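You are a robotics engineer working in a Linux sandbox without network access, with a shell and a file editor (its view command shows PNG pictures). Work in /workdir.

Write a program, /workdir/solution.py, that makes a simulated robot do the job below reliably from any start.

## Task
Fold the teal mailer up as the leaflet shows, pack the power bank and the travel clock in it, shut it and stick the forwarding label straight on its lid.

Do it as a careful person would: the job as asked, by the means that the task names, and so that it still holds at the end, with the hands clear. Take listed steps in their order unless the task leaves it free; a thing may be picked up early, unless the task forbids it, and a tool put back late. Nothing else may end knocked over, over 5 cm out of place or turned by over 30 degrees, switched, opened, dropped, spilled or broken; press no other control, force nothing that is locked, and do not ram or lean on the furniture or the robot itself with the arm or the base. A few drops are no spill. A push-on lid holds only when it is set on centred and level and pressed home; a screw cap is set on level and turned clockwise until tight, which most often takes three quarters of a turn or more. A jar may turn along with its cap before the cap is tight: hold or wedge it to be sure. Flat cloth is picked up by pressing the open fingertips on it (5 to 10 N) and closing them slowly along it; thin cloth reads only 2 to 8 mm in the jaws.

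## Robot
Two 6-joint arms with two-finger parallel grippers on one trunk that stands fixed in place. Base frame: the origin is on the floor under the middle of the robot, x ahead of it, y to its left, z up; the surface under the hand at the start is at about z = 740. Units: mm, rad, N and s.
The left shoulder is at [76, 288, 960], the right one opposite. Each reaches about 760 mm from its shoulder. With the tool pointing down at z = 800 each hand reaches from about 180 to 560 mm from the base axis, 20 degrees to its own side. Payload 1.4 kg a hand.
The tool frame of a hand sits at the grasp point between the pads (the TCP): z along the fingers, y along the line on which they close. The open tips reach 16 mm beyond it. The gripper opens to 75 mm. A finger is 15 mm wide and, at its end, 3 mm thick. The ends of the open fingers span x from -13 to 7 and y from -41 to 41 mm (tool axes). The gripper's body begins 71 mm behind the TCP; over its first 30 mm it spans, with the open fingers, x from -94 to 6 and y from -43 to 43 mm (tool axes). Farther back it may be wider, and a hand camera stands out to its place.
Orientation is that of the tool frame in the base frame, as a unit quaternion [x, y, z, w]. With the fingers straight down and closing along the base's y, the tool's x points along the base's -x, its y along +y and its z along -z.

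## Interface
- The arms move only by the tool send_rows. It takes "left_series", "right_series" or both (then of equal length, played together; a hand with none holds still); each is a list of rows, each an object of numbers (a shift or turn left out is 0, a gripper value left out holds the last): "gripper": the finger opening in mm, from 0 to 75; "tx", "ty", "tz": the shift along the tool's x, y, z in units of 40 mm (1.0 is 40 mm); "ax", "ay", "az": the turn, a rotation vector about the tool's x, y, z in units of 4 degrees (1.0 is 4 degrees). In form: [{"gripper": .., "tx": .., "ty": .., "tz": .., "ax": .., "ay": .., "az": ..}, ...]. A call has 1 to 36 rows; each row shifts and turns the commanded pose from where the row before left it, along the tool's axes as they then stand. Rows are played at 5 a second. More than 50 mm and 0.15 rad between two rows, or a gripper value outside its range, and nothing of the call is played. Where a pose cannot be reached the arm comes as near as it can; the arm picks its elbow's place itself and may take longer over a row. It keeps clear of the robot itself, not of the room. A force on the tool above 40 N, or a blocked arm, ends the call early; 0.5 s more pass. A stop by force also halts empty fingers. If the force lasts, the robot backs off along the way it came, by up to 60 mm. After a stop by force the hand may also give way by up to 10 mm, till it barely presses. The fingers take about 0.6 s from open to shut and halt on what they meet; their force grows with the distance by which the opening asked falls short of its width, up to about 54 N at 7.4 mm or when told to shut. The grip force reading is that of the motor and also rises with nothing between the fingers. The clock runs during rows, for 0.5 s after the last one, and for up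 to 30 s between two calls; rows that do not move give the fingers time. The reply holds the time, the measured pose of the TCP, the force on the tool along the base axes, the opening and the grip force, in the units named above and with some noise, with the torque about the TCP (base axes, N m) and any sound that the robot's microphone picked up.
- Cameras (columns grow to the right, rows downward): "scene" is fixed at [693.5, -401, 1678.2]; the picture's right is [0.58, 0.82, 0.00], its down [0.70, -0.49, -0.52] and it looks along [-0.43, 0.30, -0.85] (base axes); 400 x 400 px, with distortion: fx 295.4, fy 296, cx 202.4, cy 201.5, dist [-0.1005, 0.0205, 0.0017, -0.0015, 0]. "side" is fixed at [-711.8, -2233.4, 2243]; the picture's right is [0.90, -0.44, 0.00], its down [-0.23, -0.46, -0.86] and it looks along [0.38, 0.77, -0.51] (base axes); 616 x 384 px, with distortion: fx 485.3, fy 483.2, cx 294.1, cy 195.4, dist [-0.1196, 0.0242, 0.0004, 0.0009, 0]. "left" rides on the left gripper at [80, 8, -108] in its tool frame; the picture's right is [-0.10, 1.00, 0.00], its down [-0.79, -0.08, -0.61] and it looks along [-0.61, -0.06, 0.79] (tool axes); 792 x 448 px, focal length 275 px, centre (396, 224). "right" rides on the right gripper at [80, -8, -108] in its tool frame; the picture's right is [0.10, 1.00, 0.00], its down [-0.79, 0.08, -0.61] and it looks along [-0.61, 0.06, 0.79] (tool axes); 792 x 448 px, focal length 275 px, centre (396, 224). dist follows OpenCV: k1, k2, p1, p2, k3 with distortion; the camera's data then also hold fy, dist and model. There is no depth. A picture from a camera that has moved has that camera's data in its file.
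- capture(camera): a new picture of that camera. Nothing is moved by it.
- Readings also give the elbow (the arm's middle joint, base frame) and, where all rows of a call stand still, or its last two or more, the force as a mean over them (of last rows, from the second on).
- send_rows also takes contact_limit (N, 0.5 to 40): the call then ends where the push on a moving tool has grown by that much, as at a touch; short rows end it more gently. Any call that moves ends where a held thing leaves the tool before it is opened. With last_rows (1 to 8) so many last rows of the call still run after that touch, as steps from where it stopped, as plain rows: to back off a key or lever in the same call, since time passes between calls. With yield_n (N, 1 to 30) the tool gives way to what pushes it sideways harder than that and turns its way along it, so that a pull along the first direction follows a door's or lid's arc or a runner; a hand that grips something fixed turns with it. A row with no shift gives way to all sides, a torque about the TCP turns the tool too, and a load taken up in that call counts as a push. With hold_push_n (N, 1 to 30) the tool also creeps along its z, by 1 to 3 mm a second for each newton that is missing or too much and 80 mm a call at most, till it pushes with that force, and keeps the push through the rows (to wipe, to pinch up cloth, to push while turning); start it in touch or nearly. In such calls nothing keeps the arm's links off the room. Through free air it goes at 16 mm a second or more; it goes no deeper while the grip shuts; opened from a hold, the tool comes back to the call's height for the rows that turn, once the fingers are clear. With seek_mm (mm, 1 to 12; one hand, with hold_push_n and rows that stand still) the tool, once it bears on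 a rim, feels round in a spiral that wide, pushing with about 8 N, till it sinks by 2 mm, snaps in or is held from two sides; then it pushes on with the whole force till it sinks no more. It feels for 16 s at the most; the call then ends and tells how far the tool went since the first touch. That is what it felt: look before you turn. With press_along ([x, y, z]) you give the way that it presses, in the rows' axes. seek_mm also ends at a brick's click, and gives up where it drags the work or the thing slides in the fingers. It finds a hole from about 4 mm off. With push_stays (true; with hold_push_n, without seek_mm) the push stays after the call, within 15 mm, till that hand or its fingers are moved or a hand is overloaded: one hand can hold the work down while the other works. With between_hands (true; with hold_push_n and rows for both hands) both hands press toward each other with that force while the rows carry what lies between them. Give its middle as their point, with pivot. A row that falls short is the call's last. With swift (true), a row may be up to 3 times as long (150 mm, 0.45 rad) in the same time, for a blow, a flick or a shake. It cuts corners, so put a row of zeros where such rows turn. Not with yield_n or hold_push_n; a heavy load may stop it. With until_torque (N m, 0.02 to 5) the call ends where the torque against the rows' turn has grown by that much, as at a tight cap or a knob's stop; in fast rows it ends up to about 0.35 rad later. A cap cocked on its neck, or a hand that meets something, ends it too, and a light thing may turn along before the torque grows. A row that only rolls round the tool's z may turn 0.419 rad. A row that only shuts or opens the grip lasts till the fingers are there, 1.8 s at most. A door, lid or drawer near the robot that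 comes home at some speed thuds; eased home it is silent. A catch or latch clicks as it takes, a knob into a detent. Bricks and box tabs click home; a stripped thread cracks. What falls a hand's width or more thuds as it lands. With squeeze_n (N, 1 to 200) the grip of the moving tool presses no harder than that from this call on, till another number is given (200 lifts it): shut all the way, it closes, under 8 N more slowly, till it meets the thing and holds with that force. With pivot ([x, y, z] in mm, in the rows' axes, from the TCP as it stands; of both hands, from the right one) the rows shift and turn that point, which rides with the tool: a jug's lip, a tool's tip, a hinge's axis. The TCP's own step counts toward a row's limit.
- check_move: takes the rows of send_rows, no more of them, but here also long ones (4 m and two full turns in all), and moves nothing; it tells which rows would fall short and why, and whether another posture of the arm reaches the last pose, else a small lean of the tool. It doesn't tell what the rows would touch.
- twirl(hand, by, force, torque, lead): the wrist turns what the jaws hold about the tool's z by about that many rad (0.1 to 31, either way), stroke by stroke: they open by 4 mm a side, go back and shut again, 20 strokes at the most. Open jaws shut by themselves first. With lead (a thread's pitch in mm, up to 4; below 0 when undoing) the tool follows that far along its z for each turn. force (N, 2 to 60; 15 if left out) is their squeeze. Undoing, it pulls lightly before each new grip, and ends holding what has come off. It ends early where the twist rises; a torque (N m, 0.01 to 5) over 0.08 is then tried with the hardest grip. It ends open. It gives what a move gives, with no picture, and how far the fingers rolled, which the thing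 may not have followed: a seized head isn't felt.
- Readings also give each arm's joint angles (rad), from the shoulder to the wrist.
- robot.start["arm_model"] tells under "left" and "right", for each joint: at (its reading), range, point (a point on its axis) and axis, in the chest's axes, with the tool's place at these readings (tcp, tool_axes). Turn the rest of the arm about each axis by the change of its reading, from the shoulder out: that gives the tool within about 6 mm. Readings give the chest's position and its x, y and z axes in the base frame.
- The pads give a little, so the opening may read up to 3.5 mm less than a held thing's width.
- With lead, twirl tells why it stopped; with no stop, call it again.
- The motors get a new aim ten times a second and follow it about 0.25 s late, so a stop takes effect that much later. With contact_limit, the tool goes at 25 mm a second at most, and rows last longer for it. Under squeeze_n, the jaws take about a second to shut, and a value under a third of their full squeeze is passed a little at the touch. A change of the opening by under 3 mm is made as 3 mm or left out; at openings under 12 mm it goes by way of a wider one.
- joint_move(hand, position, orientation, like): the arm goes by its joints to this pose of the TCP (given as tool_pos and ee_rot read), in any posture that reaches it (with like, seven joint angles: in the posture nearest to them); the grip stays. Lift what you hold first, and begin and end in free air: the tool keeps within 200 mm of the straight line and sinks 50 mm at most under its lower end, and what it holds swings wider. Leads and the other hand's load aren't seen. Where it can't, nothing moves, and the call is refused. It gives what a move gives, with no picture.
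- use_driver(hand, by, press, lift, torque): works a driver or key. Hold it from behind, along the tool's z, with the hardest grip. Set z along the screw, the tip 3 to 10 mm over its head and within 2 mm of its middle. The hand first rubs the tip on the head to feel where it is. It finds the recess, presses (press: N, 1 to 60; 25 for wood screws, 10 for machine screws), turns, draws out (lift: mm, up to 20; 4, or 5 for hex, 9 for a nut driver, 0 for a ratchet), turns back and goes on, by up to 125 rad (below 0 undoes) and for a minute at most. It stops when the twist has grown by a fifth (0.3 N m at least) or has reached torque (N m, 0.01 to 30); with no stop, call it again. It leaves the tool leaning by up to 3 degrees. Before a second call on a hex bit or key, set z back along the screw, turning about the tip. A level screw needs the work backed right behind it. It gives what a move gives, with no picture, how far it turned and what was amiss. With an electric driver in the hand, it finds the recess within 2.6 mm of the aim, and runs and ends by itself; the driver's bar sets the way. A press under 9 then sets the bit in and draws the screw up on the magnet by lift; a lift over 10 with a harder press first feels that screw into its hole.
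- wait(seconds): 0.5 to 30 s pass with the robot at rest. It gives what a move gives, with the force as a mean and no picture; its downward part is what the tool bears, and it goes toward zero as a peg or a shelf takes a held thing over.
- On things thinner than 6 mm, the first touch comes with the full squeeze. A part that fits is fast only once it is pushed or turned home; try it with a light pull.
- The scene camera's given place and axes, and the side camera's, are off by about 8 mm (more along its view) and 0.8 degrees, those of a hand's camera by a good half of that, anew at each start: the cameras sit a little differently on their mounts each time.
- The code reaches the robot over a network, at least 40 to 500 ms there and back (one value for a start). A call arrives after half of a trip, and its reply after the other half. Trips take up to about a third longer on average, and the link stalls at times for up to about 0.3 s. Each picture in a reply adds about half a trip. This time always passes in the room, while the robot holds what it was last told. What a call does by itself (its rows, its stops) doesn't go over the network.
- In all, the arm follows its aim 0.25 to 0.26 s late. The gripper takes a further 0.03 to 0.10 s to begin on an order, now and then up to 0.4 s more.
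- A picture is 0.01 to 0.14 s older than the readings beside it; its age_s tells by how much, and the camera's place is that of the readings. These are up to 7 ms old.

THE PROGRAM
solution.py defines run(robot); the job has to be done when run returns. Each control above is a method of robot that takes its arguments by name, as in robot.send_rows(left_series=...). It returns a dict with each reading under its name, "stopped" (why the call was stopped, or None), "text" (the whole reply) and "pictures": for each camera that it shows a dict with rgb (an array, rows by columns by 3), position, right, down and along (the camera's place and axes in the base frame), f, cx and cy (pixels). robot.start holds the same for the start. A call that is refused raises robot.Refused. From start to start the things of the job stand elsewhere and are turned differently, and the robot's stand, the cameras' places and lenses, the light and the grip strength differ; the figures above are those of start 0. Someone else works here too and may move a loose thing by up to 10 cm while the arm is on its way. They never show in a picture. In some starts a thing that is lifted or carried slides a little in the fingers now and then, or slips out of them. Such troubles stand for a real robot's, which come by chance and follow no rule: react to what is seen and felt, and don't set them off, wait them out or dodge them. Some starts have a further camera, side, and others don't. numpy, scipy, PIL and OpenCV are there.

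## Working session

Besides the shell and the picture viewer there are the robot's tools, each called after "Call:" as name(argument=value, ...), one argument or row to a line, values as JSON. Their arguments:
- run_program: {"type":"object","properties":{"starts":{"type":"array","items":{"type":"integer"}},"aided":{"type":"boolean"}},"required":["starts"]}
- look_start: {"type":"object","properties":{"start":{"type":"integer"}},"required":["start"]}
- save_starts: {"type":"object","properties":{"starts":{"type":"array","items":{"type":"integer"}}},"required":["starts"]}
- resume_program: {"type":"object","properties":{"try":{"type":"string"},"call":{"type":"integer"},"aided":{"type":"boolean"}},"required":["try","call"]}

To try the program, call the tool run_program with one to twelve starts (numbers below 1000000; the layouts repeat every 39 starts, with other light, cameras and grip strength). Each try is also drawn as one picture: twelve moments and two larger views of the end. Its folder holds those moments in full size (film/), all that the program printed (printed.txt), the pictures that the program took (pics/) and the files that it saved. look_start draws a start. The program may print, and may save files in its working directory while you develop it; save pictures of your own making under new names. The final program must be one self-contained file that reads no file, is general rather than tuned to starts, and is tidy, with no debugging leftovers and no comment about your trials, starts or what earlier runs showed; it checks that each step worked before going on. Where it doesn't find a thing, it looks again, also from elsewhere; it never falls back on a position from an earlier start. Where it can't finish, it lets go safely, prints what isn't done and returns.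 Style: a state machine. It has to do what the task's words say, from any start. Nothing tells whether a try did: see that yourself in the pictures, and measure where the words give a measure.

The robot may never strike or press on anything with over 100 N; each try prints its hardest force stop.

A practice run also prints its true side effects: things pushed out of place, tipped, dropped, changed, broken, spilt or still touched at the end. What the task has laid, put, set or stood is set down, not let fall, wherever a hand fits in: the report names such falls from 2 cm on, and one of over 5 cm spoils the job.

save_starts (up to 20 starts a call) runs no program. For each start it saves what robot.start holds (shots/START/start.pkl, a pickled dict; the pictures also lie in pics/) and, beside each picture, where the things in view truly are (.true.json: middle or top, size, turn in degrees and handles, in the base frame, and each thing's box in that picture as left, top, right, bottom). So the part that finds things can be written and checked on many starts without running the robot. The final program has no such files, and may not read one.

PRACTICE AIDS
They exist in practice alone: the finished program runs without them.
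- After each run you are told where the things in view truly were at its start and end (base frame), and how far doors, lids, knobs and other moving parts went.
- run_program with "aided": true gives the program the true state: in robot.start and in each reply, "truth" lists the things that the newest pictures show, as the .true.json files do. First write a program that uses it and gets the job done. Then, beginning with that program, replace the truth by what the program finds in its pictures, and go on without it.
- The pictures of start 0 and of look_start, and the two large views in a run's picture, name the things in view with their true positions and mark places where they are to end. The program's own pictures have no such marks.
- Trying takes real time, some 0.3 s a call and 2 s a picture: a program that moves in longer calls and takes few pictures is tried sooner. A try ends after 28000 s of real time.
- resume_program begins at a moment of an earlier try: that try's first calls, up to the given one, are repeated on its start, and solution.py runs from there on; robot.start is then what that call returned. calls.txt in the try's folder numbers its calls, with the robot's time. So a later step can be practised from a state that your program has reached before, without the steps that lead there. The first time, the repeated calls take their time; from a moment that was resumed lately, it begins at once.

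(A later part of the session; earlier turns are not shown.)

```bash
cd /workdir && ls src tmp runs && wc -l src/*.py
```

```text
runs:
003_start3
004_start3
005_start3
006_start1
006_start24
006_start28
007_start24
007_start28
008_start3
009_start3
010_start3
011_start3
012_start3
013_start3
014_start3
015_start3
016_start3
017_start3
018_start3
019_start3
020_start3
021_start3
022_start3
023_start3
024_start3
025_start17
026_start17

src:
body.py
dev.py
edges.py
estimate.py
geom.py
kin.py
lab.py
lab2.py
model.py
motion.py

tmp:
a.png
avg.png
b.png
calib.pkl
calib2.py
calib3.py
calib_fit.py
dry
flatfit.py
hand.py
kin.py
lib.py
mont.py
outline.py
p1.py
plan.py
rect.py
scene0.png
scene1.png
stand.py
t1.py
t10.py
t2.py
t3.py
t4.py
t5.py
t6.py
t7.py
t8.py
t9.py
top.py
   30 src/body.py
   26 src/dev.py
   66 src/edges.py
  195 src/estimate.py
   61 src/geom.py
  114 src/kin.py
  105 src/lab.py
   39 src/lab2.py
  117 src/model.py
  147 src/motion.py
  900 total
```

```bash
cd /workdir && cat src/geom.py src/kin.py src/model.py
```

```text
import numpy as np
import cv2
from scipy.spatial.transform import Rotation

TABLE_Z = 740.0
CARD = 2.8


def unit(v):
    v = np.asarray(v, float)
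    return v / np.linalg.norm(v)


def turn(axis, degrees):
    """Rotation matrix about an axis."""
    return cv2.Rodrigues(unit(axis) * np.radians(degrees))[0]


def rot_x(degrees):
    return turn((1, 0, 0), degrees)


def rot_y(degrees):
    return turn((0, 1, 0), degrees)


def rot_z(degrees):
    return turn((0, 0, 1), degrees)


def rot_exp(vector):
    return cv2.Rodrigues(np.asarray(vector, float))[0]


def rot_log(matrix):
    return Rotation.from_matrix(matrix).as_rotvec()


def frame(rotation=None, origin=(0, 0, 0)):
    T = np.eye(4)
    if rotation is not None:
        T[:3, :3] = rotation
    T[:3, 3] = origin
    return T


def inverse(T):
    return frame(T[:3, :3].T, -T[:3, :3].T @ T[:3, 3])


def apply(T, points):
    return np.asarray(points, float) @ T[:3, :3].T + T[:3, 3]


def wrap(degrees):
    return (degrees + 180.0) % 360.0 - 180.0


def orthonormal(matrix):
    u, _, vt = np.linalg.svd(matrix)
    return u @ vt


# ---------------------------------------------------------------- arm kinematics

JOINTS = [0, 1, 3, 4, 5, 6]
DOWN = np.diag([-1.0, 1.0, -1.0])


def cross(a, b):
    a, b = np.asarray(a, float), np.asarray(b, float)
    return a[..., [1, 2, 0]] * b[..., [2, 0, 1]] - a[..., [2, 0, 1]] * b[..., [1, 2, 0]]


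class Chain:
    """The nominal chain of one arm, as the motors' readings describe it."""

    def __init__(self, model, chest):
        self.at = np.array(model['at'])[JOINTS]
        self.limits = np.array(model['range'])[JOINTS]
        self.points = apply(chest, np.array(model['point'])[JOINTS])
        self.axes = np.array([unit(chest[:3, :3] @ model['axis'][j]) for j in JOINTS])
        self.tool = chest @ frame(orthonormal(np.array(model['tool_axes']).T), model['tcp'])

    def forward(self, q):
        """Tool frame, joint points and joint axes."""
        R, t = np.eye(3), np.zeros(3)
        points, axes = np.empty((6, 3)), np.empty((6, 3))
        for i in range(6):
            points[i], axes[i] = R @ self.points[i] + t, R @ self.axes[i]
            R = R @ rot_exp(self.axes[i] * (q[i] - self.at[i]))
            t = points[i] - R @ self.points[i]
        return frame(R, t) @ self.tool, points, axes

    def solve(self, goal, q, rounds=40):
        """Joint angles for a tool frame, and by how much they miss it (mm)."""
        q = np.array(q, float)
        for _ in range(rounds):
            T, points, axes = self.forward(q)
            error = np.r_[goal[:3, 3] - T[:3, 3], 200 * cv2.Rodrigues(goal[:3, :3] @ T[:3, :3].T)[0].ravel()]
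            if np.linalg.norm(error) < 0.03:
                break
            J = np.r_[cross(axes, T[:3, 3] - points).T, 200 * axes.T]
            step = np.linalg.solve(J.T @ J + 20 * np.eye(6), J.T @ error)
            q = np.clip(q + step * min(1.0, 0.4 / (np.abs(step).max() + 1e-9)), *self.limits.T)
        return q, np.linalg.norm(error)


def camera_mount(side):
    """The hand camera's nominal frame in the tool frame; side is +1 for the left hand."""
    axes = [[-0.0975 * side, 0.9952, 0], [-0.7867, -0.077 * side, -0.6125], [-0.6095, -0.06 * side, 0.7905]]
    return frame(orthonormal(np.array(axes).T), [80, 7.9 * side, -107.8])


class ArmModel:
    """Where the tool and its camera truly are, given the motors' angles and the arm's error terms.

    The terms: base shift and tilt (6), joint zeros (6), sag per unit load (6), play (6), camera mount (6).
    """
    SIZE = 30
    MEAN = np.r_[0, 0, -2, 0, -0.5, 0, np.zeros(6), 0, 0.03, 0.21, 0.46, 0.45, 0,
                 -0.17, -0.06, -0.02, 0, -0.08, -0.02, np.zeros(6)]
    SPREAD = np.r_[3, 3, 5, 0.6, 0.6, 0.3, 2.5, 1.5, 1.5, 3, 2, 2, 0.01, 0.05, 0.1, 0.25, 0.25, 0.01,
                   np.full(6, 0.06), 4, 4, 9, 0.5, 0.5, 0.5]

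    def __init__(self, chain, side):
        self.chain, self.side = chain, side
        self.mount = camera_mount(side)
        self.terms = self.MEAN.copy()

    def load(self, q):
        """Gravity's torque on each joint (N m), from rough link masses."""
        T, points, axes = self.chain.forward(q)
        centres = np.r_[(points[1:5] + points[2:6]) / 2, [apply(T, (-40, 0, -100))]]
        masses = np.array([1.3, 1.0, 0.45, 0.4, 0.7])
        torque = np.zeros(6)
        for j in range(1, 6):
            lever = masses[j - 1:] @ (centres[j - 1:] - points[j])
            torque[j] = 0.00981 * (axes[j, 1] * lever[0] - axes[j, 0] * lever[1])
        return torque - (0, 8, 5, 0, 0, 0)

    def base(self, terms):
        shoulder = self.chain.points[0]
        R = rot_exp(np.radians(terms[3:6]))
        return frame(R, shoulder + terms[:3] - R @ shoulder)

    def bend(self, terms, load, lean):
        return np.radians(terms[6:12] + terms[12:18] * load + terms[18:24] * lean)

    def tool(self, q, lean=0.0):
        return self.base(self.terms) @ self.chain.forward(q + self.bend(self.terms, self.load(q), lean))[0]

    def true_mount(self, terms):
        return self.mount @ frame(rot_exp(np.radians(terms[27:30])), terms[24:27])

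    def camera(self, terms, q, load, lean):
        """The camera's frame, and its shift and turn (base axes) per unit of each term."""
        base = self.base(terms)
        T, points, axes = self.chain.forward(q + self.bend(terms, load, lean))
        C = base @ T @ self.true_mount(terms)
        points, axes = apply(base, points), axes @ base[:3, :3].T

        def turns(about, through):
            return np.radians(np.r_[cross(about, C[:3, 3] - through).T, about.T])
        joints = turns(axes, points)
        return C, np.c_[np.eye(6, 3), turns(np.eye(3), points[0]), joints, joints * load, joints * lean,
                        np.r_[C[:3, :3], np.zeros((3, 3))], turns(C[:3, :3].T, C[:3, 3])]

    def solve(self, goal, q):
        """Motor angles that bring the tool truly to a frame, and the miss (mm)."""
        goal = inverse(self.base(self.terms)) @ goal
        bend = self.bend(self.terms, self.load(q), 0.0)
        links, miss = self.chain.solve(goal, q + bend)
        q = links - self.bend(self.terms, self.load(links - bend), 0.0)
        return q, miss + 200 * np.abs(q - np.clip(q, *self.chain.limits.T)).max()


# ---------------------------------------------------------------- the mailer's shape
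#
# Box frame: origin in the middle of the floor panel, in the card's middle plane; x along the long side
# (+x is the side named R), +y toward the lid, z up. Outlines are given as they lie in the flat blank.

FLOOR_X, FLOOR_Y = 88.2, 56.5
WALL = 63.0
EAR_X, WING_X = 85.0, 77.0
TOP_X, INNER_X, INNER_END = 151.2, 158.2, 217.0
LID_Y, TUCK_Y, TUCK_END, FRONT_END = 119.5, 229.0, 286.0, 117.3


def arc(x, y, radius, start, end, count):
    return [(x + radius * np.cos(a), y + radius * np.sin(a)) for a in np.radians(np.linspace(start, end, count))]


def mirrored(half):
    return half + [(-x, y) for x, y in half[::-1]]


def blank_panels():
    """name: (parent, point on the crease, crease axis, outline)."""
    panels = {
        'floor': (None, (0, 0), (1, 0), mirrored([(FLOOR_X, -FLOOR_Y), (FLOOR_X, FLOOR_Y)])),
        'front': ('floor', (0, -FLOOR_Y), (-1, 0),
                  mirrored(arc(0, -FRONT_END, 10.5, 67, 0, 3) + [(EAR_X, -FRONT_END), (EAR_X, -FLOOR_Y)])),
        'back': ('floor', (0, FLOOR_Y), (1, 0), mirrored([(EAR_X, FLOOR_Y), (EAR_X, LID_Y)])),
        'lid': ('back', (0, LID_Y), (1, 0), mirrored([(WING_X, LID_Y), (WING_X, TUCK_Y)])),
        'tuck': ('lid', (0, TUCK_Y), (1, 0), mirrored([(72, TUCK_Y)] + arc(50, TUCK_END - 22, 22, 0, 90, 5))),
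    }
    ear = [(EAR_X, 59.5), (133, 59.5), (135.6, 62), (135.6, 100.3), (112, 113.9), (EAR_X, 116)]
    wing = [(WING_X, 122.5), (88, 124), (102, 132), (118.5, 149.5), (130, 168), (130, 203), (WING_X, 222)]
    for side, s in (('R', 1), ('L', -1)):
        def sided(points):
            return [(s * x, y) for x, y in points]
        for name, parent, crease, outline in (
                ('front_ear', 'front', EAR_X, [(x, -y) for x, y in ear]),
                ('back_ear', 'back', EAR_X, ear),
                ('wing', 'lid', WING_X, wing),
                ('outer', 'floor', FLOOR_X, [(FLOOR_X, -57), (TOP_X, -57), (TOP_X, 57), (FLOOR_X, 57)]),
                ('top', 'outer' + side, TOP_X, [(TOP_X, -53.2), (INNER_X, -53.2), (INNER_X, 53.2), (TOP_X, 53.2)]),
                ('inner', 'top' + side, INNER_X, [(INNER_X, -53.2), (INNER_END, -50), (INNER_END, 50), (INNER_X, 53.2)])):
            panels[name + side] = (parent, (s * crease, 0), (0, -s), sided(outline))
    return panels


class Blank:
    """Panels and creases of the mailer. A shape is an array of crease angles in degrees, one a panel."""

    def __init__(self):
        panels = blank_panels()
        self.names = list(panels)
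        self.index = {name: i for i, name in enumerate(self.names)}
        self.parent = [self.index.get(p[0], -1) for p in panels.values()]
        self.pivot = np.array([(*p[1], 0) for p in panels.values()], float)
        self.axis = np.array([(*p[2], 0) for p in panels.values()], float)
        self.outlines = [self.anticlockwise(np.array(p[3], float)) for p in panels.values()]
        self.count = len(self.names)
        self.carries = np.eye(self.count, dtype=bool)
        for i in range(1, self.count):
            self.carries[:, i] |= self.carries[:, self.parent[i]]
        self.chart = np.full((960, 960), -1, np.int8)
        for i, outline in enumerate(self.outlines):
            cv2.fillPoly(self.chart, [np.round(self.to_chart(outline) * 16).astype(np.int32)], i, shift=4)
        self.sample_edges()

    @staticmethod
    def anticlockwise(outline):
        following = np.roll(outline, -1, 0)
        area = (outline[:, 0] * following[:, 1] - outline[:, 1] * following[:, 0]).sum()
        return outline if area > 0 else outline[::-1]

    @staticmethod
    def to_chart(points):
        return (points + (240, 160)) * 2

    def panel_at(self, points):
        """The panel that holds each point of the flat blank, or -1."""
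        cell = np.clip(np.round(self.to_chart(points)), 0, 959).astype(int)
        return self.chart[cell[..., 1], cell[..., 0]]

    def sample_edges(self, spacing=4.0):
        points, along, owner = [], [], []
        for i, outline in enumerate(self.outlines):
            for a, b in zip(outline, np.roll(outline, -1, 0)):
                length = np.linalg.norm(b - a)
                count = int(round(length / spacing)) if length > 7.5 else 0
                for t in (np.arange(count) + 0.5) / max(count, 1):
                    points.append((*(a + (b - a) * t), 0))
                    along.append((*(b - a) / length, 0))
                    owner.append(i)
        self.edge, self.along, self.owner = np.array(points), np.array(along), np.array(owner)
        self.outward = np.c_[self.along[:, 1], -self.along[:, 0], self.along[:, 2]]
        self.neighbour = self.panel_at((self.edge + 0.9 * self.outward)[:, :2])

    def frames(self, shape):
        """For each panel, the transform from flat-blank coordinates to the box frame."""
        out = np.empty((self.count, 4, 4))
        out[0] = np.eye(4)
        for i in range(1, self.count):
            R = rot_exp(self.axis[i] * np.radians(shape[i]))
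            out[i] = out[self.parent[i]] @ frame(R, self.pivot[i] - R @ self.pivot[i])
        return out

    def cast(self, frames, eye, targets):
        """Per panel, the fraction of the way from the eye to each target at which it is hit (inf: missed)."""
        R, t = frames[:, :3, :3], frames[:, :3, 3]
        origin = np.einsum('kji,kj->ki', R, eye - t)
        rays = (targets - eye) @ R
        depth = -origin[:, 2:] / np.where(np.abs(rays[..., 2]) < 1e-6, 1e-6, rays[..., 2])
        hit = self.panel_at(origin[:, None, :2] + depth[..., None] * rays[..., :2])
        return np.where((hit == np.arange(self.count)[:, None]) & (depth > 0), depth, np.inf)


BLANK = Blank()
```

```bash
cd /workdir && cat src/edges.py src/estimate.py
```

```text
# ---------------------------------------------------------------- pictures

class View:
    """A picture with its lens, and the colour measures that tell card, table and gripper apart."""

    def __init__(self, picture):
        self.rgb = np.asarray(picture['rgb'])[..., :3]
        self.focal = np.array([picture['f'], picture.get('fy', picture['f'])], float)
        self.centre = np.array([picture['cx'], picture['cy']], float) - 0.5
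        axes = np.array([picture['right'], picture['down'], picture['along']], float).T
        self.stated = frame(orthonormal(axes), picture['position'])
        if 'dist' in picture:
            K = np.array([[self.focal[0], 0, self.centre[0]], [0, self.focal[1], self.centre[1]], [0, 0, 1]])
            self.rgb = cv2.undistort(np.ascontiguousarray(self.rgb), K, np.array(picture['dist'], float))
        smooth = cv2.GaussianBlur(self.rgb.astype(np.float32), (0, 0), 0.7)
        r, g, b = smooth[..., 0], smooth[..., 1], smooth[..., 2]
        self.teal = (g - r) / (g + r + 20)
        self.wood = (r - b) / (r + b + 40)
        self.red, self.green = r.copy(), g.copy()
        self.size = np.array(self.rgb.shape[1::-1])

    def project(self, points):
        """Pixels of points given in the camera's frame."""
        return points[..., :2] / np.maximum(points[..., 2:], 1.0) * self.focal + self.centre

    def rays(self, pixels):
        flat = (np.asarray(pixels, float) - self.centre) / self.focal
        return np.concatenate([flat, np.ones_like(flat[..., :1])], -1)

    def inside(self, pixels, margin=3):
        return ((pixels >= margin) & (pixels < self.size - margin)).all(-1)


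def sample(image, pixels):
    """Values of an image at a two-dimensional array of pixels."""
    pixels = np.clip(pixels, -1e4, 1e4).astype(np.float32)
    return cv2.remap(image, pixels[..., 0], pixels[..., 1], cv2.INTER_LINEAR, borderMode=cv2.BORDER_REPLICATE)


def peaks(strength, offsets):
    """Place and height of each row's highest peak, to a fraction of a step."""
    rows = np.arange(len(strength))
    k = np.clip(strength.argmax(1), 1, strength.shape[1] - 2)
    a, b, c = strength[rows, k - 1], strength[rows, k], strength[rows, k + 1]
    shift = np.clip(0.5 * (a - c) / np.minimum(a - 2 * b + c, -1e-6), -1, 1)
    return offsets[k] + shift * (offsets[1] - offsets[0]), b


def fingertip_pixels(views):
    """The two open fingertips in a hand's pictures: the only things that stay dark in all of them."""
    liveliness = [2.0 * v.rgb.max(-1) - v.rgb.min(-1) for v in views]
    image = cv2.GaussianBlur(np.percentile(liveliness, 70, axis=0).astype(np.float32), (0, 0), 0.6)
    image = cv2.resize(image[140:260, 270:522], None, fx=4, fy=4, interpolation=cv2.INTER_LINEAR)
    tips = []
    for start in (0, 504):
        half = image[:, start:start + 504]
        dark, bright = np.percentile(half[-60:], 10), np.median(half[:160])
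        count, labels, stats, _ = cv2.connectedComponentsWithStats((half < (dark + bright) / 2).astype(np.uint8))
        if count < 2:
            return None
        rows, columns = np.nonzero(labels == 1 + stats[1:, cv2.CC_STAT_AREA].argmax())
        cap = rows < rows.min() + 8
        tips.append(((columns[cap].mean() + start + 0.5) / 4 + 269.5, rows.min() / 4 + 139.5))
    return np.array(tips)


# ---------------------------------------------------------------- what is believed about arms and mailer

HANDS = ('left', 'right')
SIDE = {'left': 1, 'right': -1}
TIP = np.array([6.0, 39.2, 15.0])


class Shot:
    """A hand camera's picture with the motor angles at which it was taken."""

    def __init__(self, hand, view, q, load, lean, slack=1.0):
        self.hand, self.view, self.q, self.load, self.lean, self.slack = hand, view, q, load, lean, slack
        self.camera = None


class Edges:
    """Places in one picture at which edges of the card were found."""

    def __init__(self, shot, points, owner, normal, found, weight, sought):
        self.shot, self.points, self.owner, self.normal = shot, points, owner, normal
        self.found, self.weight, self.sought = found, weight, sought
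        self.miss = np.zeros(len(points))


class Belief:
    """One Gaussian over both arms' error terms, the mailer's place and its crease angles."""
    ARM = {'left': slice(0, ArmModel.SIZE), 'right': slice(ArmModel.SIZE, 2 * ArmModel.SIZE)}
    PLACE = slice(2 * ArmModel.SIZE, 2 * ArmModel.SIZE + 6)
    SHAPE = slice(PLACE.stop, PLACE.stop + BLANK.count)
    SIZE = SHAPE.stop
    WOBBLE = np.array([0.7, 0.7, 0.7, 0.2, 0.2, 0.2])

    def __init__(self, models):
        self.models = models
        self.mean = np.r_[ArmModel.MEAN, ArmModel.MEAN, 400, 0, TABLE_Z + CARD / 2, 0, 0, -90, np.zeros(BLANK.count)]
        self.cov = np.diag(np.r_[ArmModel.SPREAD, ArmModel.SPREAD, 30, 30, 0.05, 0.02, 0.02, 8,
                                 np.full(BLANK.count, 0.02)] ** 2)

    def box(self, mean=None):
        place = (self.mean if mean is None else mean)[self.PLACE]
        return frame(rot_z(place[5]) @ rot_exp(np.radians([place[3], place[4], 0])), place[:3])

    @property
    def shape(self):
        return self.mean[self.SHAPE]

    def angle(self, name):
        return self.shape[BLANK.index[name]]

    def doubt(self, name):
        i = self.SHAPE.start + BLANK.index[name]
        return np.sqrt(self.cov[i, i])

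    def reset(self, i, value, spread):
        self.cov[i, :] = self.cov[:, i] = 0
        self.cov[i, i], self.mean[i] = spread ** 2, value

    def expect(self, name, angle, spread):
        self.reset(self.SHAPE.start + BLANK.index[name], angle, spread)

    def put(self, x, y, yaw, shift, twist):
        for k, value, spread in ((0, x, shift), (1, y, shift), (5, yaw, twist)):
            self.reset(self.PLACE.start + k, value, spread)

    def loosen(self, shift, twist):
        for k, spread in ((0, shift), (1, shift), (5, twist)):
            self.cov[self.PLACE.start + k, self.PLACE.start + k] += spread ** 2

    def publish(self):
        for hand in HANDS:
            self.models[hand].terms = self.mean[self.ARM[hand]].copy()

    def see_fingertips(self, hand, view, pixels):
        """Fix the camera's place on the hand from where it sees the open fingertips."""
        model, part = self.models[hand], self.ARM[hand]
        tips = np.array([TIP * (1, -1, 1), TIP])

        def pixels_at(terms):
            return view.project(apply(inverse(model.true_mount(terms)), tips)).ravel()
        mean = self.mean.copy()
        for _ in range(4):
            now = pixels_at(mean[part])
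            H = np.zeros((4, self.SIZE))
            for k in range(24, 30):
                H[:, part.start + k] = (pixels_at(mean[part] + 0.01 * np.eye(ArmModel.SIZE)[k]) - now) / 0.01
            gain = self.cov @ H.T @ np.linalg.inv(H @ self.cov @ H.T + 0.3 ** 2 * np.eye(4))
            mean = self.mean + gain @ (pixels.ravel() - now + H @ (mean - self.mean))
        if np.abs(pixels_at(mean[part]) - pixels.ravel()).max() > 1.5:
            return False
        self.mean, self.cov = mean, self.cov - gain @ H @ self.cov
        self.publish()
        return True

    def camera(self, shot, mean, wobble):
        C, J = self.models[shot.hand].camera(mean[self.ARM[shot.hand]], shot.q, shot.load, shot.lean)
        return frame(rot_exp(np.radians(wobble[3:])) @ C[:3, :3], C[:3, 3] + wobble[:3]), J

    def find_edges(self, shot, C, mean, reach):
        """Seek the card's outline across each edge that the camera should see, within reach pixels."""
        view, frames = shot.view, BLANK.frames(mean[self.SHAPE])
        to_camera = inverse(C) @ self.box(mean)
        eye = inverse(to_camera)[:3, 3]
        R, t = frames[BLANK.owner, :3, :3], frames[BLANK.owner, :3, 3]
        middle, along, outward = (np.einsum('nij,nj->ni', R, v) for v in (BLANK.edge, BLANK.along, BLANK.outward))
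        middle, face = middle + t, R[:, :, 2]
        sight = middle - eye
        distance = np.linalg.norm(sight, axis=1)
        across = cross(along, sight)
        across /= np.linalg.norm(across, axis=1)[:, None] + 1e-9
        across *= np.where((across * outward).sum(1) < 0, -1, 1)[:, None]
        lift = np.sign((across * face).sum(1)) * CARD / 2
        rim = middle + lift[:, None] * face
        seen = apply(to_camera, rim)
        pixels = view.project(seen)
        keep = (seen[:, 2] > 20) & view.inside(pixels, 6) & (np.abs((along * sight).sum(1)) < 0.97 * distance)
        step = (distance / view.focal[0])[:, None] * across
        hits = BLANK.cast(frames, eye, middle - 0.5 * outward)
        keep &= ~(hits < 1 - 4.0 / distance).any(0)
        for pixels_out in (2.0, 5.0):
            keep &= ~np.isfinite(BLANK.cast(frames, eye, rim + pixels_out * step)).any(0)
        chosen = np.flatnonzero(keep)
        if len(chosen) < 5:
            return None
        pixels = pixels[chosen]
        tangent = view.project(apply(to_camera, (rim + along)[chosen])) - pixels
        normal = np.c_[tangent[:, 1], -tangent[:, 0]] / (np.linalg.norm(tangent, axis=1)[:, None] + 1e-9)
        normal *= np.sign(((view.project(apply(to_camera, (rim + step)[chosen])) - pixels) * normal).sum(1))[:, None]
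        offsets = np.arange(-reach - 4, reach + 4.01, 0.5)
        line = pixels[:, None] + offsets[None, :, None] * normal[:, None]
        teal, wood, red = sample(view.teal, line), sample(view.wood, line), sample(view.red, line)
        rise = (red[:, 9:-7] - red[:, 7:-9]) * ((teal[:, :-16] > 0.12) & (wood[:, 16:] > 0.08))
        offsets = offsets[8:-8]
        shift, height = peaks(rise * np.exp(-(offsets / reach) ** 2 / 4), offsets)
        good = height > 4
        points = BLANK.edge[chosen] + lift[chosen, None] * (0, 0, 1)
        return Edges(shot, points[good], BLANK.owner[chosen][good], normal[good],
                     (pixels + shift[:, None] * normal)[good], np.ones(good.sum()), len(chosen))

    def linearise(self, edges, C, camera_jacobian, mean):
        """Pixel misses of the found edges, and their change with the state and with the picture's wobble."""
        view, box = edges.shot.view, self.box(mean)
        frames = box @ BLANK.frames(mean[self.SHAPE])
        world = np.einsum('nij,nj->ni', frames[edges.owner, :3, :3], edges.points) + frames[edges.owner, :3, 3]
        seen = apply(inverse(C), world)
        seen[:, 2] = np.maximum(seen[:, 2], 5.0)
        edges.miss = ((edges.found - view.project(seen)) * edges.normal).sum(1)
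        scaled = edges.normal * view.focal / seen[:, 2:]
        pull = np.c_[scaled, -(scaled * seen[:, :2]).sum(1) / seen[:, 2]] @ C[:3, :3].T
        by_camera = -np.c_[pull, cross(world - C[:3, 3], pull)]
        J = np.zeros((len(world), self.SIZE))
        J[:, self.ARM[edges.shot.hand]] = by_camera @ camera_jacobian
        box_axes = np.c_[box[:3, :2], (0, 0, 1)]
        J[:, self.PLACE] = np.c_[pull, np.radians(cross(world - box[:3, 3], pull) @ box_axes)]
        axes = np.einsum('kij,kj->ki', frames[:, :3, :3], BLANK.axis)
        pivots = np.einsum('kij,kj->ki', frames[:, :3, :3], BLANK.pivot) + frames[:, :3, 3]
        swing = cross(world, pull) @ axes.T - pull @ cross(axes, pivots).T
        J[:, self.SHAPE] = np.radians(swing) * BLANK.carries[:, edges.owner].T
        J[:, self.SHAPE.start] = 0
        return J, by_camera * np.r_[1, 1, 1, np.radians([1, 1, 1])]

    def fit(self, shots, reaches=(14, 9, 6, 4, 3), start=None):
        """Fit the pictures. Gives the mean, covariance and edges; the belief itself is left as it is."""
        size = self.SIZE + 6 * len(shots)
        prior = np.r_[self.mean, np.zeros(size - self.SIZE)]
        knowledge = np.zeros((size, size))
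        knowledge[:self.SIZE, :self.SIZE] = np.linalg.inv(self.cov)
        wobbles = [slice(self.SIZE + 6 * i, self.SIZE + 6 * i + 6) for i in range(len(shots))]
        for shot, part in zip(shots, wobbles):
            knowledge[part, part] = np.diag((shot.slack * self.WOBBLE) ** -2)
        x = prior.copy()
        if start is not None:
            x[:self.SIZE] = start
        for reach in reaches:
            found = [self.find_edges(shot, self.camera(shot, x, x[part])[0], x, reach)
                     for shot, part in zip(shots, wobbles)]
            for _ in range(3):
                H, g = knowledge.copy(), knowledge @ (prior - x)
                for shot, part, edges in zip(shots, wobbles, found):
                    shot.camera, camera_jacobian = self.camera(shot, x, x[part])
                    if edges is None or not len(edges.points):
                        continue
                    J = np.zeros((len(edges.points), size))
                    J[:, :self.SIZE], J[:, part] = self.linearise(edges, shot.camera, camera_jacobian, x)
                    noise = 0.3 * reach
                    weight = edges.weight / noise ** 2 / (1 + (edges.miss / noise) ** 2)
                    H += J.T @ (J * weight[:, None])
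                    g += J.T @ (edges.miss * weight)
                x = x + np.linalg.solve(H, g)
        return x[:self.SIZE], np.linalg.inv(H)[:self.SIZE, :self.SIZE], [e for e in found if e is not None]

    def adopt(self, mean, cov):
        self.mean, self.cov = mean.copy(), (cov + cov.T) / 2
        self.publish()
```

```bash
cd /workdir && cat src/motion.py src/body.py src/dev.py src/lab.py src/lab2.py
```

```text
# ---------------------------------------------------------------- moving the arms

def blend(A, B, t, point=(0, 0, 0)):
    """A frame part way from A to B; the given tool point goes in a straight line."""
    R = A[:3, :3] @ rot_exp(t * rot_log(A[:3, :3].T @ B[:3, :3]))
    return frame(R, (1 - t) * apply(A, point) + t * apply(B, point) - R @ point)


def apart(A, B, point=(0, 0, 0)):
    """Distance (mm) and angle (degrees) between two frames."""
    angle = np.degrees(np.linalg.norm(rot_log(A[:3, :3].T @ B[:3, :3])))
    return np.linalg.norm(apply(A, point) - apply(B, point)), angle


def densify(start, goals, step, angle=5.0, point=(0, 0, 0)):
    """Frames, one a row, that lead from start through the goals."""
    path = []
    for goal in goals:
        distance, twist = apart(start, goal, point)
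        count = max(1, int(np.ceil(max(distance / step, twist / angle) - 1e-6)))
        path += [blend(start, goal, (i + 1) / count, point) for i in range(count)]
        start = goal
    return path


class Unreachable(Exception):
    pass


class Arm:
    """One arm: its readings, the pose last commanded, and rows that make up for the joints' friction."""
    FRICTION = np.radians([0.33, 1.1, 0.65, 0.45, 0.62, 0.45])

    def __init__(self, hand, start):
        self.hand, self.side = hand, SIDE[hand]
        chest = frame(orthonormal(np.array(start['chest axes']).T), start['chest position'])
        self.chain = Chain(start['arm_model'][hand], chest)
        self.model = ArmModel(self.chain, self.side)
        self.friction, self.bias = self.FRICTION.copy(), np.zeros(6)
        self.read(start)
        self.resync()
        self.opening = 75.0 if self.width > 70 else self.width

    def read(self, reply):
        self.stated = frame(Rotation.from_quat(reply[self.hand + '_ee_rot']).as_matrix(), reply[self.hand + '_tool_pos'])
        self.q = self.chain.solve(self.stated, np.array(reply[self.hand + '_joint angles'])[JOINTS])[0]
        self.width = reply[self.hand + '_grip_width']
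        self.force = np.array(reply[self.hand + '_contact_force'])

    def resync(self):
        self.command, self.q_command = self.stated.copy(), self.q.copy()

    @property
    def lean(self):
        """Which way each joint is being urged, from -1 to 1."""
        return np.clip((self.q_command - self.q - self.bias) / self.friction, -1, 1)

    @property
    def tool(self):
        return self.model.tool(self.q, self.lean)

    def joint_path(self, frames, q=None):
        q, path = self.q if q is None else q, []
        for T in frames:
            q, miss = self.model.solve(T, q)
            if miss > 1.0:
                raise Unreachable(f'the {self.hand} hand cannot reach {np.round(T[:3, 3])}')
            path.append(q)
        return path

    def commands(self, path):
        """Joint commands that lead each joint by its friction along a path of wanted angles."""
        lead, last, out = self.lean * self.friction, self.q, []
        for q in path:
            lead = np.clip(lead + 12 * (q - last), -self.friction, self.friction)
            out.append(np.clip(q + lead + self.bias, *(self.chain.limits + (0.004, -0.004)).T))
            last = q
        return out

    def rows(self, commands, openings):
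        rows = []
        for q, opening in zip(commands, openings):
            T = self.chain.forward(q)[0]
            step = inverse(self.command) @ T
            values = np.r_[step[:3, 3] / 40, np.degrees(rot_log(step[:3, :3])) / 4]
            rows.append(dict(zip(('tx', 'ty', 'tz', 'ax', 'ay', 'az'), map(float, values))))
            if opening is not None:
                rows[-1]['gripper'] = self.opening = float(opening)
            self.command, self.q_command = T, q
        return rows

    def even(self, commands):
        """The same commands with steps put in wherever one would be too long for a row."""
        out, last = [], self.q_command
        for q in commands:
            distance, angle = apart(self.chain.forward(last)[0], self.chain.forward(q)[0])
            count = int(np.ceil(max(distance / 46, angle / 8.0, 1e-6)))
            out += [last + (q - last) * (i + 1) / count for i in range(count)]
            last = q
        return out


class Rig:
    """Both arms and the robot that plays their rows."""

    def __init__(self, robot):
        self.robot, self.reply = robot, robot.start
        self.arms = {hand: Arm(hand, robot.start) for hand in HANDS}
        self.sounds = ''

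    def read(self, reply):
        self.reply = reply
        for arm in self.arms.values():
            arm.read(reply)

    def play(self, commands, openings=None, rest=0, **options):
        """Play joint commands (per hand). Returns False if the robot stopped or fell short."""
        commands = {hand: self.arms[hand].even(list(c)) or [self.arms[hand].q_command] for hand, c in commands.items()}
        length = max(len(c) for c in commands.values()) + rest
        commands = {hand: c + [c[-1]] * (length - len(c)) for hand, c in commands.items()}
        for first in range(0, length, 36):
            series = {}
            for hand, c in commands.items():
                part = c[first:first + 36]
                series[hand + '_series'] = self.arms[hand].rows(part, [(openings or {}).get(hand)] * len(part))
            self.read(self.robot.send_rows(**series, **options))
            if self.reply['stopped'] or 'short by' in self.reply['text']:
                for hand in commands:
                    self.arms[hand].resync()
                return False
        return True

    def follow(self, hand, frames, opening=None, rest=0, **options):
        arm = self.arms[hand]
        return self.play({hand: arm.commands(arm.joint_path(frames))}, {hand: opening}, rest, **options)

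    def move(self, hand, goals, step=30.0, angle=6.0, point=(0, 0, 0), **options):
        goals = goals if isinstance(goals, list) else [goals]
        return self.follow(hand, densify(self.arms[hand].tool, goals, step, angle, point), **options)

    def shot(self, hand, slack=1.0):
        arm = self.arms[hand]
        view = View(self.robot.capture(camera=hand)['pictures'][hand])
        q = arm.chain.solve(view.stated @ inverse(arm.model.mount), arm.q)[0]
        return Shot(hand, view, q, arm.model.load(q), arm.lean, slack)


# ---------------------------------------------------------------- the arms' bulk, as balls

FINGER_BALLS = np.array([(-2, 1.5, 13, 3), (3, 1.5, 13, 3), (-8, 3, 4, 4.5), (2, 3, 4, 4.5), (-17, 4, -7, 6), (-7, 4, -7, 6),
                         (3, 4, -7, 6), (-28, 6, -21, 8), (-13, 6, -21, 8), (3, 6, -21, 8), (-42, 8, -37, 10),
                         (-20, 8, -37, 10), (3, 9, -37, 11), (-80, 10, -55, 12), (-58, 10, -52, 13), (-36, 10, -54, 13),
                         (-15, 10, -54, 13), (4, 10, -54, 13)], float)
HAND_BALLS = np.array([(x, y, -77, 17) for x in (-82, -55, -30, -6) for y in (-30, 0, 30)]
                      + [(-44, 0, z, 31) for z in (-105, -130, -155, -180)] + [(-83, 0, -98, 16)]
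                      + [(x, 0, -123, 6) for x in (-5, 8, 21, 34, 47, 60)] + [(83, 0, -120, 21)], float)


def balls(chain, q, opening):
    """Centres and radii of balls that cover an arm at these link angles: fingers, hand, wrist, forearm, upper arm."""
    T, points, axes = chain.forward(q)
    fingers = FINGER_BALLS + (0, opening / 2, 0, 0)
    hand = np.r_[fingers, fingers * (1, -1, 1, 1), HAND_BALLS]
    wrist = apply(T, (-43.9, 0, -166))
    outward = unit(points[4] - wrist)
    links = [(wrist + 45 * outward, 36), (wrist + 72 * outward, 38), ((points[3] + points[4]) / 2, 32),
             (points[3] + 15 * axes[3], 38), (points[3] - 15 * axes[3], 38)]
    crook = points[2] + 60 * unit(cross(axes[2], points[2] - points[3]) + 0.245 * (points[3] - points[2]))
    links += [(crook + t * (points[3] - crook), 36) for t in np.linspace(0, 0.86, 7)]
    links += [(points[1] + t * (points[2] - points[1]), 48) for t in np.linspace(0.2, 1, 5)]
    return np.r_[np.c_[apply(T, hand[:, :3]), hand[:, 3]], [(*centre, radius) for centre, radius in links]]


def gaps(a, b):
    return np.linalg.norm(a[:, None, :3] - b[:, :3], axis=2) - a[:, 3:] - b[:, 3]


import pickle, time, sys, os
np.set_printoptions(precision=1, suppress=True, linewidth=200)

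class Log:
    def __init__(s, robot):
        s.robot = robot; s.start = robot.start; s.Refused = robot.Refused; s.n = 0; s.truth = {}
        s.f = open('log.pkl', 'wb'); s.dump('start', {}, robot.start)
    def dump(s, name, kw, r):
        r = dict(r); r['pictures'] = {c: {k: v for k, v in p.items() if k != 'rgb'} for c, p in r.get('pictures', {}).items()}
        s.now = {t['name']: t for t in r.get('truth', [])}; s.truth.update(s.now)
        pickle.dump((s.n, name, kw, r, time.time()), s.f); s.f.flush()
        for l in r.get('text', '').split('\n'):
            if 'short' in l or 'stopped' in l or 'sound' in l or 'hear' in l or 'click' in l: print('   !!', s.n, l)
    def __getattr__(s, name):
        def call(**kw):
            s.n += 1
            r = getattr(s.robot, name)(**kw); s.dump(name, kw, r); return r
        return call

SHORT = {'teal mailer ' + k: v for k, v in {'front wall': 'front', 'back wall': 'back', 'lid': 'lid', 'tuck flap': 'tuck', **{f'{a} {b}': c + d for a, d in (('left', 'L'), ('right', 'R')) for b, c in (('front ear', 'front_ear'), ('back ear', 'back_ear'), ('lid wing', 'wing'), ('outer wall', 'outer'), ('wall top', 'top'), ('inner wall', 'inner'))}}.items()}
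def true_angles(log): return {SHORT[n]: t['now'] for n, t in log.now.items() if n in SHORT}
def show_truth(log, tag=''):
    m = log.now.get('teal mailer', {})
    print('   T', log.n, tag, m.get('centre'), m.get('yaw'), m.get('tilt'), ' '.join(f'{k}={v:.0f}' for k, v in sorted(true_angles(log).items()) if abs(v) > 0.5))


CLOSED_TIP = np.array([0.0, 0.0, 16.0])
HOME = {'left': [230, 330, 960], 'right': [230, -330, 960]}


def pointing(along, camera_side):
    z = unit(along)
    x = unit(np.asarray(camera_side, float) - z * np.dot(camera_side, z))
    return np.c_[x, cross(z, x), z]


def at(R, place, point=CLOSED_TIP):
    return frame(R, np.asarray(place, float) - R @ point)


class Lab:
    def __init__(s, robot, resume=None):
        s.robot = Log(robot); s.out = open('dev.txt', 'w')
        st = pickle.load(open(resume, 'rb')) if resume else None
        if st:
            now = s.robot.start
            s.robot.start = st['start']; s.robot.n = st['n']
        s.first = {k: v for k, v in s.robot.start.items() if k != 'pictures'}
        s.rig = Rig(s.robot); s.arms = s.rig.arms
        s.belief = Belief({h: s.arms[h].model for h in HANDS})
        if st:
            s.belief.adopt(st['mean'], st['cov']); s.rig.read(st['reply']); s.robot.truth.update(st['truth'])
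            for h in HANDS: s.arms[h].__dict__.update(st['arms'][h])

    def say(s, *a):
        print(s.robot.n, *a, file=s.out, flush=True)

    def save(s, name):
        arms = {h: {k: v for k, v in a.__dict__.items() if k not in ('chain', 'model')} for h, a in s.arms.items()}
        reply = {k: v for k, v in s.rig.reply.items() if k != 'pictures'}
        pickle.dump(dict(start=s.first, n=s.robot.n, mean=s.belief.mean, cov=s.belief.cov, reply=reply, arms=arms, truth=s.robot.truth), open(f'ck_{name}.pkl', 'wb'))
        s.say('checkpoint', name)

    def settle(s, hand, T, rounds=3, tolerance=1.0, point=CLOSED_TIP):
        arm = s.arms[hand]
        for _ in range(rounds):
            if apart(arm.tool, T, point)[0] < tolerance: break
            q = arm.joint_path([T])[0]; e = q - arm.q
            urge = arm.q_command - arm.q
            need = np.sign(e) * arm.friction + arm.bias
            moving = np.abs(e) > np.radians(0.08)
            new = np.where(moving, np.where(np.sign(e) * (urge - need) > -0.3 * arm.friction, urge, need) + e, urge)
            s.rig.play({hand: [arm.q + new]}, rest=2)
        return apart(arm.tool, T, point)[0]

    def tip(s, hand, point=CLOSED_TIP):
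        return apply(inverse(s.belief.box()) @ s.arms[hand].tool, point)

    def state(s, tag=''):
        m = s.robot.now.get('teal mailer', {})
        s.say(tag, '| tips', *(s.tip(h) for h in HANDS), 'F', *(s.arms[h].force for h in HANDS), '| box', m.get('centre'), m.get('yaw'), m.get('tilt'),
              ' '.join(f'{k}={v:.0f}' for k, v in sorted(true_angles(s.robot).items()) if abs(v) > 0.5))

    def snap(s, tag='', cams=('scene',)):
        for c in cams: s.robot.capture(camera=c)
        s.state(tag)

    def calibrate(s, count=6):
        m = s.robot.truth['teal mailer']; c = np.array(m['centre']); rng = np.random.default_rng(2)
        s.belief.put(c[0], c[1], m['yaw'], 15, 3)
        for h in HANDS: s.rig.move(h, frame(DOWN, HOME[h]))
        shots = {h: [] for h in HANDS}
        for h in HANDS:
            arm, sg = s.arms[h], SIDE[h]
            while len(shots[h]) < count:
                p = c + [rng.uniform(-130, 100), sg*rng.uniform(-40, 200), 0]; p[2] = rng.uniform(800, 900)
                R = rot_z(-sg*rng.uniform(-40, 110)) @ rot_y(rng.uniform(-30, 25)) @ rot_x(rng.uniform(-35, 35)) @ DOWN
                cam = p + R @ [80, 0, -108]; v = R @ unit([-.45, 0, .89])
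                hit = cam + v*(740-cam[2])/v[2]
                if v[2] > -0.4 or np.linalg.norm(hit-c) > 130 or p[0] < 280 or (p[2] < 860 and p[1] > 170): continue
                try: path = np.array(arm.joint_path(densify(arm.tool, [frame(R, p)], 30, 6)))
                except Unreachable: continue
                if np.minimum(path-arm.chain.limits[:, 0], arm.chain.limits[:, 1]-path)[2:].min(initial=1) < .12 or path[:, 2].min() < .6: continue
                s.rig.move(h, frame(R, p), rest=4, opening=75); shots[h].append(s.rig.shot(h))
            s.rig.move(h, [frame(None, [0, 0, 20]) @ arm.tool, frame(DOWN, HOME[h])])
            s.say(h, 'tips', s.belief.see_fingertips(h, shots[h][0].view, fingertip_pixels([x.view for x in shots[h]])))
        for i in range(count):
            for h in HANDS:
                mean, cov, ed = s.belief.fit([shots[h][i]], (30, 20, 14, 9, 6, 4, 3) if i < 3 else (9, 6, 4, 3)); s.belief.adopt(mean, cov)
                s.say(h, len(ed[0].miss), ed[0].sought, np.median(abs(ed[0].miss)).round(2), s.belief.mean[s.belief.PLACE])

    def pose(s, along, camera_side, place, point=CLOSED_TIP):
        return s.belief.box() @ at(pointing(along, camera_side), place, point)

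    STIFF = np.array([55, 70, 70, 22, 12, 12.0])

    def urge(s, hand, frames, force, way=None, point=CLOSED_TIP, **kw):
        """Follow frames while bearing with a force (box axes) at the point."""
        arm = s.arms[hand]; B = s.belief.box()[:3, :3]; out = []
        path = arm.joint_path(frames); forces = np.broadcast_to(np.asarray(force, float), (len(path), 3))
        plain = arm.commands(path)
        for q, f, c in zip(path, forces, plain):
            T, P, A = arm.chain.forward(q); J = cross(A, apply(T, point) - P)
            if way is not None:
                rate = np.linalg.solve(np.r_[J.T, A.T], np.r_[B @ unit(way), 0, 0, 0])
                c = q + arm.bias + arm.friction * np.clip(rate * 2500, -1, 1)
            out.append(c + (J @ (B @ f)) / 1000 / s.STIFF)
        opening = kw.pop('opening', None)
        return s.rig.play({hand: out}, {hand: opening}, **kw)


UP = np.array([0, 0, 1.0])


class Flap:
    """Dev helper: one crease lying on the table, worked by one hand."""
    def __init__(s, L, hand, crease, out, length, cam):
        s.L, s.hand, s.arm, s.rig = L, hand, L.arms[hand], L.rig
        s.c, s.o, s.r, s.cam = np.array(crease, float), unit(out), length, np.array(cam, float)
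        s.s = np.sign(pointing(-UP, s.cam)[:, 1] @ -s.o)
    def inner(s, w): return np.array([0, s.s * w / 2, 16])
    def outer(s, w): return np.array([0, -s.s * w / 2, 16])
    def R(s, roll):
        t = np.radians(roll); return pointing(s.o * np.sin(t) - UP * np.cos(t), s.cam)
    def pose(s, roll, u, z, point): return s.L.belief.box() @ at(s.R(roll), s.c + u * s.o + z * UP, point)
    def uz(s, point):
        p = s.L.tip(s.hand, point) - s.c; return np.array([p @ s.o, p[2]])
    def tips(s): return f'w {s.arm.width} in {s.uz(s.inner(s.arm.width))} out {s.uz(s.outer(s.arm.width))}'
    def state(s, tag, pic=False):
        if pic: s.L.robot.capture(camera=s.hand)
        m = s.L.robot.now.get('teal mailer', {})
        s.L.say(tag, s.tips(), 'F', s.arm.force, '|', m.get('centre'), m.get('yaw'), m.get('tilt'), ' '.join(f'{k}={v:.1f}' for k, v in sorted(true_angles(s.L.robot).items()) if abs(v) > 0.5))
    def pinch_roll(s, rolls, inside=8, squeeze=10, press=18):
        L, h, arm = s.L, s.hand, s.arm; i = s.inner(75)
        s.rig.move(h, s.pose(-2, -inside, 70, i), opening=75); s.rig.move(h, s.pose(-2, -inside, 8, i), rest=2); L.settle(h, s.pose(-2, -inside, 8, i))
        L.urge(h, [s.pose(-2.2, -inside, z, i) for z in (4, 0, 0, 0, 0, 0)], np.outer([0, 0, .3, .6, 1, 1], [0, 0, -press]), point=s.inner(30), rest=2)
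        s.state('down', True)
        u = s.uz(i)[0]
        L.urge(h, [s.pose(-2.2, u, 0, s.inner(s.r + inside))], [0, 0, -press], point=s.inner(30), opening=0, squeeze_n=squeeze, rest=5); s.state('closed')
        for roll in rolls:
            try: L.urge(h, [s.pose(roll, u, 0, s.inner(arm.width))], [0, 0, -press], point=s.inner(arm.width), rest=1); s.state(f'roll {roll}')
            except Unreachable: s.L.say('unreachable', roll); break
            last = roll
            if arm.width < s.r - 12: break
        L.urge(h, [s.pose(last, u, 0, s.inner(75))], [0, 0, -press / 2], point=s.inner(75), opening=75, rest=3); s.state('open')
        s.rig.move(h, [s.pose(last / 2, u, 25, s.inner(75)), s.pose(0, u, 70, s.inner(75))], step=15); s.state('up', True)
    def along(s, theta, radius):
        t = np.radians(theta); return s.pose(theta - 90, radius * np.cos(t), radius * np.sin(t), CLOSED_TIP)
```

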